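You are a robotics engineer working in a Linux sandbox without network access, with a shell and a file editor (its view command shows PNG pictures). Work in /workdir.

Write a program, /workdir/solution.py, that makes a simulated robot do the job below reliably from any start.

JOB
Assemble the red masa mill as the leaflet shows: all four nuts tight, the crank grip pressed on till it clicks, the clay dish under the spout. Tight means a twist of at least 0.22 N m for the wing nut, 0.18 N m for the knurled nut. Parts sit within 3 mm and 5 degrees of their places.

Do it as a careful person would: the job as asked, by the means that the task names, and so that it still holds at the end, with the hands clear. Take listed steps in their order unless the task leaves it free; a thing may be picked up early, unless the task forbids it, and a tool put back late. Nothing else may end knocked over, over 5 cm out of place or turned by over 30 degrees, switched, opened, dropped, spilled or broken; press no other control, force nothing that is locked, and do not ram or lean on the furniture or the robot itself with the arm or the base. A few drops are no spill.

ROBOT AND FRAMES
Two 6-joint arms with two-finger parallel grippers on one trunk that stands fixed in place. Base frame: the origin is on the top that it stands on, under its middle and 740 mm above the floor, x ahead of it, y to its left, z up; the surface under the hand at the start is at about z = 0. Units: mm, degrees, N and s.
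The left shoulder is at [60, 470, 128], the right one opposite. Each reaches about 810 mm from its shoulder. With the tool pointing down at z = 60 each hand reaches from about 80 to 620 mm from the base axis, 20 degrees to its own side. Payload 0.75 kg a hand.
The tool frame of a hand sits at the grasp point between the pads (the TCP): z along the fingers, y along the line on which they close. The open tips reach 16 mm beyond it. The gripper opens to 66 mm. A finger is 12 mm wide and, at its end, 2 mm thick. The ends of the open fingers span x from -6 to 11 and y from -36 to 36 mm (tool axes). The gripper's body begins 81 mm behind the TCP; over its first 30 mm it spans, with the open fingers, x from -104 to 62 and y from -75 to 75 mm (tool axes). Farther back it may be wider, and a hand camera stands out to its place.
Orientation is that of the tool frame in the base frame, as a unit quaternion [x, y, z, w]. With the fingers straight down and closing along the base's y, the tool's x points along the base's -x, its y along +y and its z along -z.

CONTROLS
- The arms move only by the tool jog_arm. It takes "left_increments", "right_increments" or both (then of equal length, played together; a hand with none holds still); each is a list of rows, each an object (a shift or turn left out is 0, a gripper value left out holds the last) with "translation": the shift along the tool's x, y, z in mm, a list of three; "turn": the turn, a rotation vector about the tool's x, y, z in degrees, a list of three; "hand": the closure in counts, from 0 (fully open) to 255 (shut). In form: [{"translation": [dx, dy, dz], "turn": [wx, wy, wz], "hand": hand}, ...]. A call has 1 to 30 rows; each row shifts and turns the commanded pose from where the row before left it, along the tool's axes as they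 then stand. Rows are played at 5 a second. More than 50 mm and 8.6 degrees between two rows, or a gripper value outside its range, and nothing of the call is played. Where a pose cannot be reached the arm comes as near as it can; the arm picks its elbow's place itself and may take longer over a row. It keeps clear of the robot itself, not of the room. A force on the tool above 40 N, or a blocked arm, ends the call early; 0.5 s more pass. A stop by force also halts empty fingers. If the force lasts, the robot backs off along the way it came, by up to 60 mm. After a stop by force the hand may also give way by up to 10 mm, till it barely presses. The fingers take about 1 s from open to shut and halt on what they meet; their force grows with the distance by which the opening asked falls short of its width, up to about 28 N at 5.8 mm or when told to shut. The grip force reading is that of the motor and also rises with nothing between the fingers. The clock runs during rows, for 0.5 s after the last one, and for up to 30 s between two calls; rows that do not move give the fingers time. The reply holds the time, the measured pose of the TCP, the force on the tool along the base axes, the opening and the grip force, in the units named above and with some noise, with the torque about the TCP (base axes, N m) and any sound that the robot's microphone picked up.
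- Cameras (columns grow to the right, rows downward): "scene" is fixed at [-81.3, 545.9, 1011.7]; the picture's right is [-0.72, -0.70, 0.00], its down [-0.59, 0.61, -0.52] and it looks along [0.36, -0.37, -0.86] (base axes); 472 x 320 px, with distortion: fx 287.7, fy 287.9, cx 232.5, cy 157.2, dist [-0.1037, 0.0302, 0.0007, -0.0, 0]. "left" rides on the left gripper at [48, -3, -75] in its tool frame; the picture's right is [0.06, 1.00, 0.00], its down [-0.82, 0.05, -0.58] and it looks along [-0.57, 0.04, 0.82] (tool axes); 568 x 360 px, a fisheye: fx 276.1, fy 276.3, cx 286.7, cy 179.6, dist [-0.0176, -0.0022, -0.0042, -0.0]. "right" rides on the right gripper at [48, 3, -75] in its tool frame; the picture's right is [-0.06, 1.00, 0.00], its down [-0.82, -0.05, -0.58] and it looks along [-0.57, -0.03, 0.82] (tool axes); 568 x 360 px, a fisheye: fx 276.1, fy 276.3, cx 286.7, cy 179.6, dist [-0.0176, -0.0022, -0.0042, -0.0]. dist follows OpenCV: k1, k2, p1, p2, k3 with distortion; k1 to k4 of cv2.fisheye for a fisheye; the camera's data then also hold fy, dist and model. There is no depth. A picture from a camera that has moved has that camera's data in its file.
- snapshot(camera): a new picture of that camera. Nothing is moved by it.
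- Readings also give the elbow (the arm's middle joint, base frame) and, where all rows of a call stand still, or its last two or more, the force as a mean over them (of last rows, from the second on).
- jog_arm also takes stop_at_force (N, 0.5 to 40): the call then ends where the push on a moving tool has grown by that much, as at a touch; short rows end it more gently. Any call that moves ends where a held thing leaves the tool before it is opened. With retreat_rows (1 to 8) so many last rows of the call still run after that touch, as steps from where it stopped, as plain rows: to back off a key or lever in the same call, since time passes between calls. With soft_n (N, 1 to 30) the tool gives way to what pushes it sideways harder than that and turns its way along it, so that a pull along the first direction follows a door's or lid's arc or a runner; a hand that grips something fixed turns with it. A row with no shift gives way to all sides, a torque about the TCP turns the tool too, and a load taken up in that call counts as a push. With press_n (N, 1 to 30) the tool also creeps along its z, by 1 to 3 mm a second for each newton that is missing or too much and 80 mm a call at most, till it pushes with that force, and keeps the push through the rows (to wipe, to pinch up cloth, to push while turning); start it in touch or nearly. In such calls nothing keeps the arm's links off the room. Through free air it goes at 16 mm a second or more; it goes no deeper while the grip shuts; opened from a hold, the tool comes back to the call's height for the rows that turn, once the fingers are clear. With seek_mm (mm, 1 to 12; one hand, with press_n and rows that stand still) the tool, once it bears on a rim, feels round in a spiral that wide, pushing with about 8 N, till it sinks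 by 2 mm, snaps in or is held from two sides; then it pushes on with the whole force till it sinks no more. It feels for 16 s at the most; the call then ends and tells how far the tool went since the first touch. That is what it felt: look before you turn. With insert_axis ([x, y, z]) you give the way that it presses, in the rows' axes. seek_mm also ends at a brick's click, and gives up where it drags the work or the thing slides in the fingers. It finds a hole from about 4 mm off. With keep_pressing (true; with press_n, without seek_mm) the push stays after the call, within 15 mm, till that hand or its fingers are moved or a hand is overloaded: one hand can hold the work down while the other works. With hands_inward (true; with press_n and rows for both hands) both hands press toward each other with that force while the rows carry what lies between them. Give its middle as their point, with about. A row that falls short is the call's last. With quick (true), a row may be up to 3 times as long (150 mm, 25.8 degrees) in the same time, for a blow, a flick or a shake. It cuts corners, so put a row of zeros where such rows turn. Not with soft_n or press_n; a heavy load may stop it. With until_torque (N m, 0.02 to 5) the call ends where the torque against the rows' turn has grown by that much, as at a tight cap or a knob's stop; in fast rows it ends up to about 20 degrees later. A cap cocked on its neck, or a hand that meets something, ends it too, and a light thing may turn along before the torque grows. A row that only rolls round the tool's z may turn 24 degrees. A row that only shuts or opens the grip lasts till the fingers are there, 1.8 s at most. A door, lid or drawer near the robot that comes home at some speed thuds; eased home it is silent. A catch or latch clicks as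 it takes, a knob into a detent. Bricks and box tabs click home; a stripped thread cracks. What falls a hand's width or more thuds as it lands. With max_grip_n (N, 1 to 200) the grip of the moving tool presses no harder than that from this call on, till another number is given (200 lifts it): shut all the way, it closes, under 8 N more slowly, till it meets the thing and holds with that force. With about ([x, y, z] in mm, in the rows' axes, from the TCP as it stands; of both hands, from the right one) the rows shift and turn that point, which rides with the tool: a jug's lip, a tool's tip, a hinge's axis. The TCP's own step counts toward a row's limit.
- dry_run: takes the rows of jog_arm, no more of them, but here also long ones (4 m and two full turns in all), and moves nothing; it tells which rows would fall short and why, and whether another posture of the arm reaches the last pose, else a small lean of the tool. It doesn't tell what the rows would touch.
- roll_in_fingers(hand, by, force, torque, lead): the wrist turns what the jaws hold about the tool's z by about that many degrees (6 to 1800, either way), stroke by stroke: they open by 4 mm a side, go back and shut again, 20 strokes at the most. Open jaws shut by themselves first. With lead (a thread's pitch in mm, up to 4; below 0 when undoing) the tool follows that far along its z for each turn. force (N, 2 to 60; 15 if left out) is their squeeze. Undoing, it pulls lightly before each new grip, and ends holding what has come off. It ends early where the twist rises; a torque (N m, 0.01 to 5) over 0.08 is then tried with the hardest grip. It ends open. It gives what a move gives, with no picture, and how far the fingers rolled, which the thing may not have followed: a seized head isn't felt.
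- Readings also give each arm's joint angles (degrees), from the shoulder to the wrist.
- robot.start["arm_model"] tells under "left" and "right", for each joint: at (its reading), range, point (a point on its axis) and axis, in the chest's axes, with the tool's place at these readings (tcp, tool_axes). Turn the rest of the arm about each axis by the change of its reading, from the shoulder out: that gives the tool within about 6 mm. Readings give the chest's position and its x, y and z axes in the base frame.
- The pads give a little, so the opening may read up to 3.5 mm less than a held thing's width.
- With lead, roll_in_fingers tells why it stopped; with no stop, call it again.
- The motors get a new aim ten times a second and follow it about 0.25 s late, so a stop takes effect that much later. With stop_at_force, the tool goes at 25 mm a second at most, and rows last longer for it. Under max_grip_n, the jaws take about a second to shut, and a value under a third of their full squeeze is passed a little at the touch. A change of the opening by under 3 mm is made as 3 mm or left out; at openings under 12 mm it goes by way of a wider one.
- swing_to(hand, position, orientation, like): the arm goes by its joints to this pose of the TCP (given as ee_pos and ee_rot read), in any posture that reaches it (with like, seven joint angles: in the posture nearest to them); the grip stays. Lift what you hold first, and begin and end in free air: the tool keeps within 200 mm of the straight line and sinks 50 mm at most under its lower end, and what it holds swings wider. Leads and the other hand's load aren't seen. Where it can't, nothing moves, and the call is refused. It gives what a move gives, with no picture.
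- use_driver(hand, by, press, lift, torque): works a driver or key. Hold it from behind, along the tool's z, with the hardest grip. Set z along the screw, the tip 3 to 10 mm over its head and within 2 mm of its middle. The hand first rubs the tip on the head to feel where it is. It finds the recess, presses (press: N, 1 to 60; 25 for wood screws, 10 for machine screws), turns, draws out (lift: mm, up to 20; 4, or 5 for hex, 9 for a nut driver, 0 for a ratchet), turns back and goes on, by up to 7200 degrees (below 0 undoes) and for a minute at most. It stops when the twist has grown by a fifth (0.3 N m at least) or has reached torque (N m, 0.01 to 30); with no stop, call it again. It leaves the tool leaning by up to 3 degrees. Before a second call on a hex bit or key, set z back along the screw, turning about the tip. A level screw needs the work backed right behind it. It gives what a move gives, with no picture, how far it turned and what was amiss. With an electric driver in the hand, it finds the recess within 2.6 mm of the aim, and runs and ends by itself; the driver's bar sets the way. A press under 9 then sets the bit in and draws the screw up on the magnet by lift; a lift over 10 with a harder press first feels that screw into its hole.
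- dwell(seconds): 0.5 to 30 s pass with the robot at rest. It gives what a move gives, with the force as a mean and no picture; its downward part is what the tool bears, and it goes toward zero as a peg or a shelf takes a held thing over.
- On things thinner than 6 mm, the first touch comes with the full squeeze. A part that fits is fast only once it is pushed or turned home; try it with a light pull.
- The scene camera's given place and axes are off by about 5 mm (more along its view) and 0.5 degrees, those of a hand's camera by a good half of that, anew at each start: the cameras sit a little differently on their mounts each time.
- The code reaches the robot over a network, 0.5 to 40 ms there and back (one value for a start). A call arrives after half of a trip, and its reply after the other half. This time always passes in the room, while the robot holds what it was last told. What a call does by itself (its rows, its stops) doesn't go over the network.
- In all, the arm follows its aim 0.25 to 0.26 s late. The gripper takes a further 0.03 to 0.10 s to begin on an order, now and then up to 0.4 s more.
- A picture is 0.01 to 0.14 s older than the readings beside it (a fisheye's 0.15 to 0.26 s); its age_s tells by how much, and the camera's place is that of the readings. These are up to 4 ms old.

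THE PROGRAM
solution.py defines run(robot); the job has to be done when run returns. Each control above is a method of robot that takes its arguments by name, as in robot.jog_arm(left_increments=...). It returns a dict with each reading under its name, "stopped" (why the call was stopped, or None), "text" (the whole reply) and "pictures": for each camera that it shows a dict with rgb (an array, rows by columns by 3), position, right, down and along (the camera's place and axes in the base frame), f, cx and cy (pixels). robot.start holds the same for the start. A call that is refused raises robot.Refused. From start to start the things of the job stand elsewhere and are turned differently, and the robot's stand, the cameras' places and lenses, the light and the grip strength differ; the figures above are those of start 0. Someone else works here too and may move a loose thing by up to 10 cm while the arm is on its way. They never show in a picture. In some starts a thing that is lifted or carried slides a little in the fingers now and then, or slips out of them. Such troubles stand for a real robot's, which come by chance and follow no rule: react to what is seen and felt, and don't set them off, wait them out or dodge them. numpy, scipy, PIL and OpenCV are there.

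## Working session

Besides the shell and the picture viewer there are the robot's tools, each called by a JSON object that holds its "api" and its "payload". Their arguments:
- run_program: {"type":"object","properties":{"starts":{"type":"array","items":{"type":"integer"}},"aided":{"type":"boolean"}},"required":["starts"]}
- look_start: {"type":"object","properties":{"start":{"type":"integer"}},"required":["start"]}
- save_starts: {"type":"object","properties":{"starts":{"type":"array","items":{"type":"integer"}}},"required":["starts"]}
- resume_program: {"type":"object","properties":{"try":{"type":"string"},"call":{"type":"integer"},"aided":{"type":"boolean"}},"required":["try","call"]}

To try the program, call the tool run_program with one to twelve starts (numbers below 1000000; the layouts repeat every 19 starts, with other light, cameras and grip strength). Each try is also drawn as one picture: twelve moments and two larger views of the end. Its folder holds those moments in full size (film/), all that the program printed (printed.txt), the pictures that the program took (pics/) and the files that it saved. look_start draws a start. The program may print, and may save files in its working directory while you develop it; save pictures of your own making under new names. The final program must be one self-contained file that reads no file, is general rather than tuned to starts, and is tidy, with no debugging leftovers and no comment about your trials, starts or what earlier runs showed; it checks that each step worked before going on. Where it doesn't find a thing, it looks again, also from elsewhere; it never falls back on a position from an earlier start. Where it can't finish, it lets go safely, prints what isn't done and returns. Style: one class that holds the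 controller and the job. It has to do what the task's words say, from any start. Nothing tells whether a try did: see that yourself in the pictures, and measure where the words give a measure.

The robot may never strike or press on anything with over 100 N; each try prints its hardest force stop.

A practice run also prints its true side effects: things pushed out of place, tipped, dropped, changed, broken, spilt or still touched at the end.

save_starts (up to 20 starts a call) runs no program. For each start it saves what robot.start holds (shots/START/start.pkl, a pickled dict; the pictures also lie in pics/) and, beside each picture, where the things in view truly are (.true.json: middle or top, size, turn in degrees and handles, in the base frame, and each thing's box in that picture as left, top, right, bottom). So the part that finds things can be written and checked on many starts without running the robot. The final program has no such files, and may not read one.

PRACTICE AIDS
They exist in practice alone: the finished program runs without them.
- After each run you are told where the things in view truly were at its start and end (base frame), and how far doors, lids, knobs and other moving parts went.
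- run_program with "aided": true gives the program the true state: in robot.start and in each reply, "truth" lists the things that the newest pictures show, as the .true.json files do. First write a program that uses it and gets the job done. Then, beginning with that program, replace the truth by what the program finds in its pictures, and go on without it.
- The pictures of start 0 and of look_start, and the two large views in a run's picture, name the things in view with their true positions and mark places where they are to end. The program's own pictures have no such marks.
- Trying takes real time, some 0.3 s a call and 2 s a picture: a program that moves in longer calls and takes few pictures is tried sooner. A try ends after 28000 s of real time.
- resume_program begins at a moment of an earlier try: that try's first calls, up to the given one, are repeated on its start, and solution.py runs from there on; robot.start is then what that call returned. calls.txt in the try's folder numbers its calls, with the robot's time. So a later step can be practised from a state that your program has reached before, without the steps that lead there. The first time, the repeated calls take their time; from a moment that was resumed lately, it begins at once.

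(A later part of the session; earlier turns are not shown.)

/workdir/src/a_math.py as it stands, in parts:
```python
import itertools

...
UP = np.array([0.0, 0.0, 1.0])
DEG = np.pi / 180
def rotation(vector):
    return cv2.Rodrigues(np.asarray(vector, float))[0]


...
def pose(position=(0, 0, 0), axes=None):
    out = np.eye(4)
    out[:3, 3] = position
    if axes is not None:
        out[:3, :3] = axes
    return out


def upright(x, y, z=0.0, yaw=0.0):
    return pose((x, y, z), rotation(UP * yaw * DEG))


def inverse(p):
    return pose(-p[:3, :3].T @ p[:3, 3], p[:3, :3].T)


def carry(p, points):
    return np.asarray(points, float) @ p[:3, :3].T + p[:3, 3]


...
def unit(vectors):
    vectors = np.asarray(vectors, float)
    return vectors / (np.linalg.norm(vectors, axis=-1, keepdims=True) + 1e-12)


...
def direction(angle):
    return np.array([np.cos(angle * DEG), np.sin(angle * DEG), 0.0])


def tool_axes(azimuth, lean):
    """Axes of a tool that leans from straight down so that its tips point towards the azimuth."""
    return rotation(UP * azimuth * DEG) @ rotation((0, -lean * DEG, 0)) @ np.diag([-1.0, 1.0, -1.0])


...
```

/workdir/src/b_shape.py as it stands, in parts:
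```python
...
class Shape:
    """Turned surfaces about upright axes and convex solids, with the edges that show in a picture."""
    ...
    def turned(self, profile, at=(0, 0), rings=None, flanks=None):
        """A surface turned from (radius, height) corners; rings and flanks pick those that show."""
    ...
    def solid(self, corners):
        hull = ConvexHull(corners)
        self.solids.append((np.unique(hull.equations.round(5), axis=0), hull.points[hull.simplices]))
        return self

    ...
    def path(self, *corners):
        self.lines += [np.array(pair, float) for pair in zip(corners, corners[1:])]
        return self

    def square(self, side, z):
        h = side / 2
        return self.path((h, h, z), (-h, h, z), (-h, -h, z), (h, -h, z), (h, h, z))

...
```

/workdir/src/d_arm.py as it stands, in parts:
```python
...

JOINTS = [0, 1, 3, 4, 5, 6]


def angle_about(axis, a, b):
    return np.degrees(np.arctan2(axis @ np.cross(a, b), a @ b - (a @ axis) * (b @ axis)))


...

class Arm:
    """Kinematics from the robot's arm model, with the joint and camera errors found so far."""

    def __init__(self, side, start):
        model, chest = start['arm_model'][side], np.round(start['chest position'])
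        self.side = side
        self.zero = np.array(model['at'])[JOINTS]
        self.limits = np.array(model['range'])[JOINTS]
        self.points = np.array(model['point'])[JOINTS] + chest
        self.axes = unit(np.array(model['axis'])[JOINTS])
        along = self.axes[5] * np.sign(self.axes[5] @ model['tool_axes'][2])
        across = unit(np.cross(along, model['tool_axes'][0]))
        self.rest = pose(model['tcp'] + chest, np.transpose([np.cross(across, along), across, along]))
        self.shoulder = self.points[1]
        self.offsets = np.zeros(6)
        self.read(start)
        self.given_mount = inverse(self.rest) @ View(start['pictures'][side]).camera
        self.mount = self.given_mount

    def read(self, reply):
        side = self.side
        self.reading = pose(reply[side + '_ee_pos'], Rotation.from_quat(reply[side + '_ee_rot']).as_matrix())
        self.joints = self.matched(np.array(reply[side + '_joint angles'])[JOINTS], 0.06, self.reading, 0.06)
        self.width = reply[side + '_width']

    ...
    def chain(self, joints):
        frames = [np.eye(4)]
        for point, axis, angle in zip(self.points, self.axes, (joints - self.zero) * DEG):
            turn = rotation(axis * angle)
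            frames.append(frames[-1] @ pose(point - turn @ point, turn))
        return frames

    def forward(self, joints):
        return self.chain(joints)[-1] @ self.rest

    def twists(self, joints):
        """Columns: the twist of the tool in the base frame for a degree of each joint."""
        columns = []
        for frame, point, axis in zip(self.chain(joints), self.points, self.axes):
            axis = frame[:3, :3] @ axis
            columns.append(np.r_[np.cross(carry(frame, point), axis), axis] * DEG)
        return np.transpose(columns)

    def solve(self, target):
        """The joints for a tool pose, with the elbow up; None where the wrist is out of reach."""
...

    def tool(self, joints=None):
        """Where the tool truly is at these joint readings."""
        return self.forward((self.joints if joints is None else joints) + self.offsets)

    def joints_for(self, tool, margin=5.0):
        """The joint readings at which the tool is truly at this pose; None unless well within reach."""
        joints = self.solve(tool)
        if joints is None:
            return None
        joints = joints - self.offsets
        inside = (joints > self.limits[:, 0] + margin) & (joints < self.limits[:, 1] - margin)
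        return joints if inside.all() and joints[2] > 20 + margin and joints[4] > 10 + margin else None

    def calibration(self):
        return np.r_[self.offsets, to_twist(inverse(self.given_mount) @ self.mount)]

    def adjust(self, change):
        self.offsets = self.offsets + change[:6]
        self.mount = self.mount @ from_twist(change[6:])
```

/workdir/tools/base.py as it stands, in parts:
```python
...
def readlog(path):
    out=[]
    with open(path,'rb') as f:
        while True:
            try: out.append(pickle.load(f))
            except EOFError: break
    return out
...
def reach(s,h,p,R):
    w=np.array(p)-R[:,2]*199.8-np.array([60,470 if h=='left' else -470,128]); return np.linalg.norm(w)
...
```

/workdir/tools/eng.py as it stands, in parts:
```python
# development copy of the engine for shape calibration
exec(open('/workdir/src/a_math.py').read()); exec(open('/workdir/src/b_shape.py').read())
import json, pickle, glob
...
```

View /workdir/v/a.png

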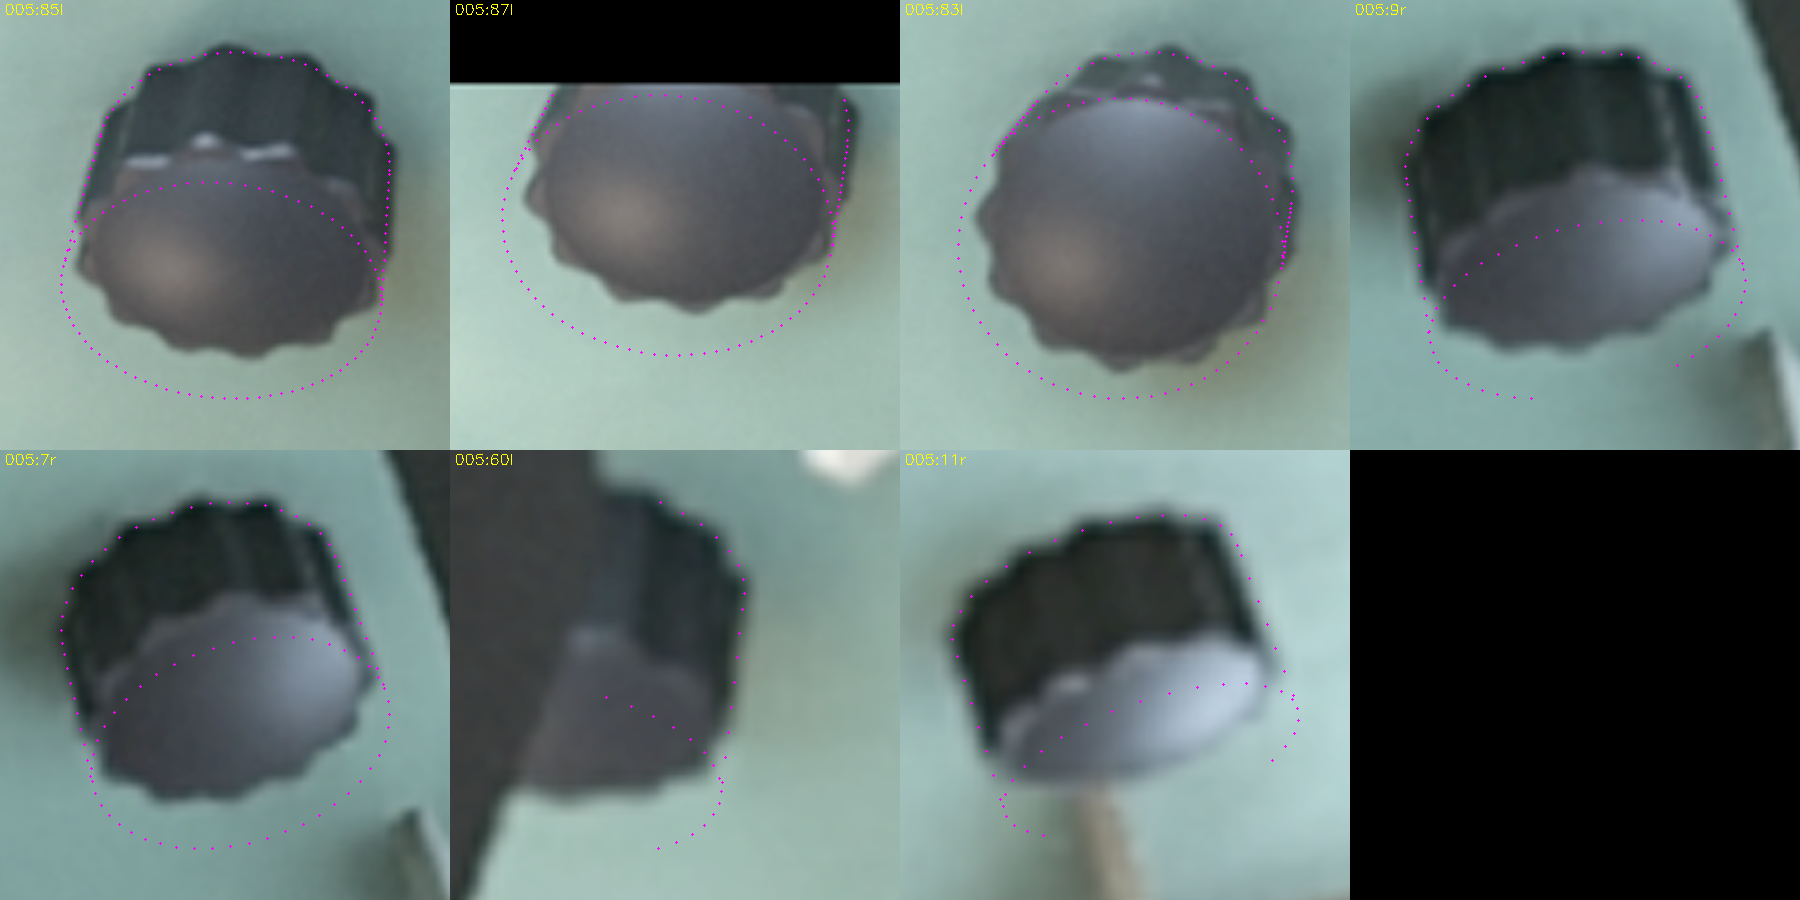

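```bash
cd /workdir && python - <<'E'
s=open('src/d_arm.py').read()
s=s.replace('''JOINTS = [0, 1, 3, 4, 5, 6]
''','''JOINTS = [0, 1, 3, 4, 5, 6]
PLAY = np.array([0.25, 0.8, 0.4, 0.35, 0.38, 0.35])            # degrees by which friction holds a joint back
STIFFNESS = np.array([43, 265, 227, 10.4, 37, 10.4]) * DEG     # N m for each degree that a joint lags
OPEN = 66.0
PINCH = pose((4.3, 0, 12))                                     # where the fingertips hold, in the tool frame
''')
s=s.replace('''class Arm:
''','''def loft(*sections):
    """Corners of rectangles (z, least x, most x, least y, most y)."""
    return np.array([(x, y, z) for z, *span in sections for x in span[:2] for y in span[2:]], float)


FINGER = loft((16, -0.7, 9.3, 0, 2), (-26, -16, 21, 4.2, 19), (-50, -25, 28, 6.5, 27), (-76, -20, 20, 9, 27))
PALM = [loft((-76, -18, 20, -75, 75), (-104, -22, 22, -75, 75)),
        loft((-104, -28, 26, -34, 34), (-235, -32, 32, -34, 34)),
        loft((-76, 36, 60, -12, 12), (-104, 20, 62, -14, 14)),
        loft((-96, -105, -103, -23, 23), (-120, -113, -25, -23, 23), (-145, -70, -25, -23, 23))]


def hand_shape(width):
    shape = Shape()
    for corners in [FINGER * (1, side, 1) + (0, side * width / 2, 0) for side in (1, -1)] + PALM:
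        shape.solid(corners)
    return shape


@functools.lru_cache(maxsize=None)
def hand_cloud(width, step):
    points = hand_shape(width).cloud(step)
    return np.vstack([points[points[:, 2] > -78], hand_shape(width).cloud(2 * step)])


class Arm:
''')
s=s.replace('''        self.offsets = np.zeros(6)
        self.read(start)
''','''        self.offsets, self.bias = np.zeros(6), np.eye(4)
        self.read(start)
        self.aim, self.sag, self.load = self.joints, np.zeros(6), None
''')
a=s.index('    def tool(self')
s=s[:a]+'''    def tool(self, joints=None):
        """Where the tool truly is at these joint readings."""
        return self.forward((self.joints if joints is None else joints) + self.offsets) @ self.bias

    def joints_for(self, tool, margin=2.0):
        """The joint readings at which the tool is truly at this pose; None unless well within reach."""
        joints = self.solve(tool @ inverse(self.bias))
        if joints is None:
            return None
        joints = joints - self.offsets
        inside = (joints > self.limits[:, 0] + margin) & (joints < self.limits[:, 1] - margin)
        return joints if inside.all() and joints[2] > 18 + margin and joints[4] > 10 + margin else None

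    def lag_for(self, force, point):
        """By how much the aims have to lead the joints to push with a force at a point."""
        return self.twists(self.joints).T @ np.r_[force, np.cross(point, force)] / DEG / 1000 / STIFFNESS

    def links(self, joints):
        """Points along the middle of the forearm and the upper arm."""
        frames = self.chain(joints + self.offsets)
        elbow, wrist = carry(frames[2], self.points[2]), carry(frames[4], self.points[4])
        return np.vstack([np.linspace(wrist, elbow, 16), np.linspace(elbow, self.shoulder, 16)])

    def cloud(self):
        """Points on the whole arm as it stands."""
        ball = 40 * unit(list(itertools.product((-1, 0, 1), repeat=3)))
        links = np.vstack([self.links(self.joints), np.linspace(self.shoulder, self.shoulder * (1, 1, 0), 6)])
        return np.vstack([carry(self.tool(), hand_cloud(round(self.width), 5)), (links[:, None] + ball).reshape(-1, 3)])
'''
open('src/d_arm.py','w').write(s)
s=open('src/a_math.py').read()
s=s.replace("import itertools","import functools\nimport itertools")
open('src/a_math.py','w').write(s)
E
cat > src/e_parts.py <<'E'


# ----------------------------------------------------------------------------------------------
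# The mill and its parts. Each has its origin in the middle of its underside, with z up.
# ----------------------------------------------------------------------------------------------

STUDS = [86.3 * direction(angle) for angle in (0, 120, 240)]
ROUND = range(0, 360, 15)
SQUARE = (0, 90, 180, 270)


def mill_shape():
    shape = Shape().turned([(11, 45), (11, 59), (59.8, 59), (59.8, 87.8), (70, 87.8), (70, 90.8), (75, 90.8), (74, 87.8),
                            (74, 48), (40, 48), (40, 6.3)], rings=(1, 3, 6, 8), flanks=(7,))
    for stud in STUDS:
        shape.turned([(0, 114), (2.8, 114), (2.8, 87.1)], stud[:2], rings=(1,))
        shape.turned([(0, 87.1), (13.2, 87.1), (13.2, 73), (0, 73)], stud[:2], rings=(1,))
    for side in (1, -1):
        shape.turned([(0, 196.7), (4, 196.7), (4, 178.7), (7.3, 178.7), (7.3, 21), (13, 21), (13, 6.3)], (0, side * 108.3),
                     rings=(1, 3), flanks=(1, 3))
        shape.box((-11.9, side * 121.7, 0), (11.9, side * 142.1, 4.2))
    return shape.box((-51.4, -121.7, 0), (51.4, 121.7, 6.3)).box((-103, -30, 48), (-66, 30, 72), edges='')


def block_shape():
    return Shape().box((-69, -34.8, 0), (30, 34.8, 27)).box((-53.6, -24.4, 27), (-43.4, 24.4, 36.5))


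def bush_shape(flange, body, length):
    profile = [(6.2, 0), (body, 0), (body, length), (flange, length), (flange, length + 10), (7.5, length + 10),
               (6.2, length + 8.7), (6.2, 0)]
    return Shape().turned(profile, rings=(1, 3, 4, 6), flanks=(1, 3))


def spindle_shape():
    shape = Shape().turned([(0, 182), (2.9, 182), (2.9, 166.4)], rings=(1,))
    shape.turned([(0, 153.2), (5.9, 153.2), (5.9, 89.7)], rings=(1,)).turned([(0, 0), (5.9, 0), (5.9, 20)], rings=(1,))
    shape.box((-6.9, -6.9, 20), (6.9, 6.9, 89.7), edges='z').square(13.8, 89.7)
    return shape.box((-4.1, -4.1, 153.2), (4.1, 4.1, 166.4), edges='z').square(8.2, 166.4)


def wiper_shape():
    shape = Shape().turned([(0, 9), (16.2, 9), (16.2, 18), (0, 18)]).square(14.4, 18)
    for angle in SQUARE:
        shape.box((16.5, -1.7, 0), (56, 1.7, 18), upright(0, 0, 0, angle))
    return shape


def plate_shape():
    return Shape().turned([(0, 0), (50, 0), (50, 10), (14.8, 10), (14.8, 24), (0, 24)], rings=(1, 2, 4)).square(14.4, 24)


def worm_shape():
    shape = Shape().turned([(0, 0), (12.4, 0), (12.4, 34), (0, 34)], rings=(2,), flanks=()).square(14.2, 34)
    return shape.turned([(12.4, 1), (16.5, 2), (16.5, 28), (12.4, 30)], rings=(), flanks=())


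def upper_shape():
    shape = Shape().turned([(20.7, 0), (73.5, 0), (73.5, 10), (26.5, 10), (26.5, 30), (20.7, 30), (20.7, 0)],
                           rings=(1, 2, 4, 5), flanks=(3,))
    for stud in STUDS:
        shape.turned([(3.6, 0), (11.6, 0), (11.6, 10), (3.6, 10), (3.6, 0)], stud[:2], rings=(2, 3), flanks=())
    return shape


def wing_nut_shape():
    shape = Shape().turned([(3.1, 0), (6.8, 0), (6.8, 10.3), (3.1, 10.3), (3.1, 0)], rings=(1, 2, 3), flanks=(1,))
    wing = np.array([(6.8, 0, 2.8), (11.8, 0, 5.8), (16.3, 0, 11.3), (16.3, 0, 16.6), (14.5, 0, 18.4), (8.9, 0, 18.4),
                     (6.8, 0, 10.3)])
    for end in (1, -1):
        faces = [wing * (end, 1, 1) + (0, side, 0) for side in (1.8, -1.8)]
        shape.path(*faces[0]).path(*faces[1]).path(faces[0][3], faces[1][3]).solid(np.vstack(faces))
    return shape


def bridge_shape():
    shape = Shape().turned([(10.3, 0), (18.5, 0), (18.5, 14), (11.3, 14), (10.3, 13), (10.3, 0)], rings=(1, 2, 4), flanks=(1,))
    for end in (1, -1):
        shape.turned([(4.3, 0), (11.9, 0), (11.9, 14), (5.3, 14), (4.3, 13), (4.3, 0)], (end * 108, 0), (1, 2, 4), (1,))
        shape.box((end * 15, -9, 1), (end * 100, 9, 12.5), edges='x')
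    return shape


def crank_shape():
    shape = Shape().turned([(0, 0), (14, 0), (14, 14), (0, 14)]).square(8.6, 14).box((12, -6.6, 0), (100, 6.6, 8.2), edges='x')
    return shape.turned([(0, 0), (12.4, 0), (12.4, 8.9), (3.6, 8.9), (3.6, 29.5), (0, 29.5)], (110.5, 0), rings=(1, 2, 4))


def ring_shape(inner, outer, height):
    return Shape().turned([(inner, 0), (outer, 0), (outer, height), (inner, height), (inner, 0)], rings=(1, 2, 3), flanks=())


def hopper_shape():
    return Shape().turned([(27, 0), (30, 0), (30, 20), (63, 70), (60.5, 70), (27, 20), (27, 0)], rings=(1, 3, 4, 5), flanks=(1, 2))


def knurled_nut_shape():
    return Shape().turned([(0, 0), (13.7, 0), (13.7, 13), (8, 14.5), (0, 15)], rings=(1, 2), flanks=(1,))


def grip_shape():
    return Shape().turned([(0, 0), (11.6, 0), (11.7, 23), (13.9, 33.3), (9, 42), (0, 42)], rings=(1, 3, 4), flanks=(1, 2, 3))


def dish_shape():
    return Shape().turned([(0, 0), (34, 0), (46, 10), (55, 39), (52, 39), (43, 12), (32, 4), (0, 4)], rings=(2, 3, 4), flanks=(2,))


def holds(point, leans, azimuths=(0,), spins=ROUND, slant=0):
    """Tool poses that pinch a part at a point, each with a cost that grows along the list of leans."""
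    return [(rank, upright(0, 0, 0, spin) @ pose(point, rotation((slant * DEG, 0, 0)) @ tool_axes(azimuth, lean)) @ inverse(PINCH))
            for rank, lean in enumerate(leans) for azimuth in azimuths for spin in spins]


class Thing:
    """A part: its shape, how it is held, and its place in the base frame or in the hand that holds it."""

    def __init__(self, name, shape, turns=ROUND, width=0, grips=(), seat=None):
        self.name, self.shape, self.turns, self.width, self.grips, self.seat = name, shape, turns, width, grips, seat
        self.fine, self.coarse = shape.cloud(3), shape.cloud(8)
        self.place, self.holder, self.seated = None, None, False

    def where(self):
        return self.place if self.holder is None else self.holder.tool() @ self.place


def make_things():
    any_lean = (0, 10, -10, 20, 30, 40, 45)
    steep = (45, 50, 40, 35, 55, 30, 20, 10, 0)
    return [
        Thing('mill', mill_shape(), (0,)),
        Thing('block', block_shape(), (0,)),
        Thing('bronze bush', bush_shape(15.7, 10.6, 12), ROUND, 31, holds((0, 0, 18), any_lean), upright(0, 0, 47)),
        Thing('spindle', spindle_shape(), SQUARE, 13, holds((0, 0, 78), (50, 55, 60, 65), spins=SQUARE), upright(0, 0, 49)),
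        Thing('wiper', wiper_shape(), SQUARE, 31, holds((0, 0, 17), steep, (45,), SQUARE), upright(0, 0, 60)),
        Thing('grinding plate', plate_shape(), SQUARE, 29, holds((0, 0, 18.5), steep), upright(0, 0, 78)),
        Thing('worm', worm_shape(), SQUARE, 32, holds((0, 0, 24), steep), upright(0, 0, 102)),
        Thing('gasket', ring_shape(59.8, 69.5, 4), ROUND, 9, holds((0, 64.6, 4), any_lean, (0, 180)), upright(0, 0, 87.8)),
        Thing('upper plate', upper_shape(), (0, 120, 240), 53, holds((0, 0, 21), steep), upright(0, 0, 91.8)),
        *(Thing('wing nut', wing_nut_shape(), (0, 180), 13, holds((0, 0, 8), any_lean, spins=(0, 180)), pose(stud + UP * 101.8))
          for stud in STUDS),
        Thing('hopper', hopper_shape(), ROUND, 2, holds((0, 55, 60), (0, 10, -10), (0, 180), slant=-33.5), upright(0, 0, 101.8)),
        Thing('bridge', bridge_shape(), (0, 180), 36, holds((0, 0, 7), any_lean, spins=(0, 180)), upright(0, 0, 178.7, 90)),
        Thing('nylon bush', bush_shape(14.7, 9.6, 14), ROUND, 29, holds((0, 0, 20), any_lean), upright(0, 0, 178.7)),
        Thing('crank', crank_shape(), (0,), 13, holds((30, 0, 6), any_lean, (0, 180), (0,)), upright(0, 0, 202.7, -90)),
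        Thing('washer', ring_shape(3.4, 11.9, 3), ROUND, 23, holds((0, 0, 4), any_lean + (50, 55)), upright(0, 0, 216.7)),
        Thing('knurled nut', knurled_nut_shape(), ROUND, 27, holds((0, 0, 8), any_lean), upright(0, 0, 219.7)),
        Thing('crank grip', grip_shape(), ROUND, 24, holds((0, 0, 20), any_lean), upright(0, -110.5, 211.6)),
        Thing('dish', dish_shape(), ROUND, 3, holds((0, 50.5, 29), (0, 10, 20, -10), (0, 180), slant=-17), upright(-110, 0, 0)),
    ]
E
python - <<'E'
exec(open('/workdir/tools/dev.py').read())
t=time.time(); T=make_things(); print(time.time()-t,[(x.name,len(x.fine),len(x.coarse),len(x.grips)) for x in T])
t=time.time(); print(len(hand_cloud(66,3)),len(hand_cloud(66,5)),len(hand_cloud(66,8)),time.time()-t)
print(T[12].grips[0][1])
L=readlog('runs/006_start4/log.pkl')
for n,kw,r,dt in L:
    if n=='jog_arm':
        for h in ('left','right'):
            rows=kw.get(h+'_increments')
            if rows and 'hand' in rows[0]: print(h,rows[0]['hand'],r[h+'_width'],end='; ')
print([k for k in [r for n,kw,r,dt in L if n=='snapshot'][0]], [r for n,kw,r,dt in L if n=='jog_arm'][0]['pictures'].keys())
E
```

```text
0.37810325622558594 [('mill', 19374, 2148, 0), ('block', 2680, 360, 0), ('bronze bush', 506, 44, 168), ('spindle', 924, 92, 16), ('wiper', 1072, 172, 36), ('grinding plate', 2244, 320, 216), ('worm', 798, 98, 216), ('gasket', 1208, 120, 336), ('upper plate', 5518, 712, 216), ('wing nut', 160, 28, 14), ('wing nut', 160, 28, 14), ('wing nut', 160, 28, 14), ('hopper', 4800, 522, 144), ('bridge', 2004, 248, 14), ('nylon bush', 486, 60, 168), ('crank', 924, 108, 14), ('washer', 120, 12, 216), ('knurled nut', 255, 32, 168), ('crank grip', 491, 68, 168), ('dish', 4244, 398, 192)]
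5960 2114 815 0.12124991416931152
[[-1.    0.    0.    4.3 ]
 [ 0.    0.83 -0.55 61.62]
 [ 0.   -0.55 -0.83 70.01]
 [ 0.    0.    0.    1.  ]]
left 0 66.1; left 60 50.0; left 120 35.0; left 180 18.9; left 220 10.1; left 255 0.0; left 0 65.8; ['stopped', 'text', 'taken', 'truth', 'pictures'] dict_keys([])
```

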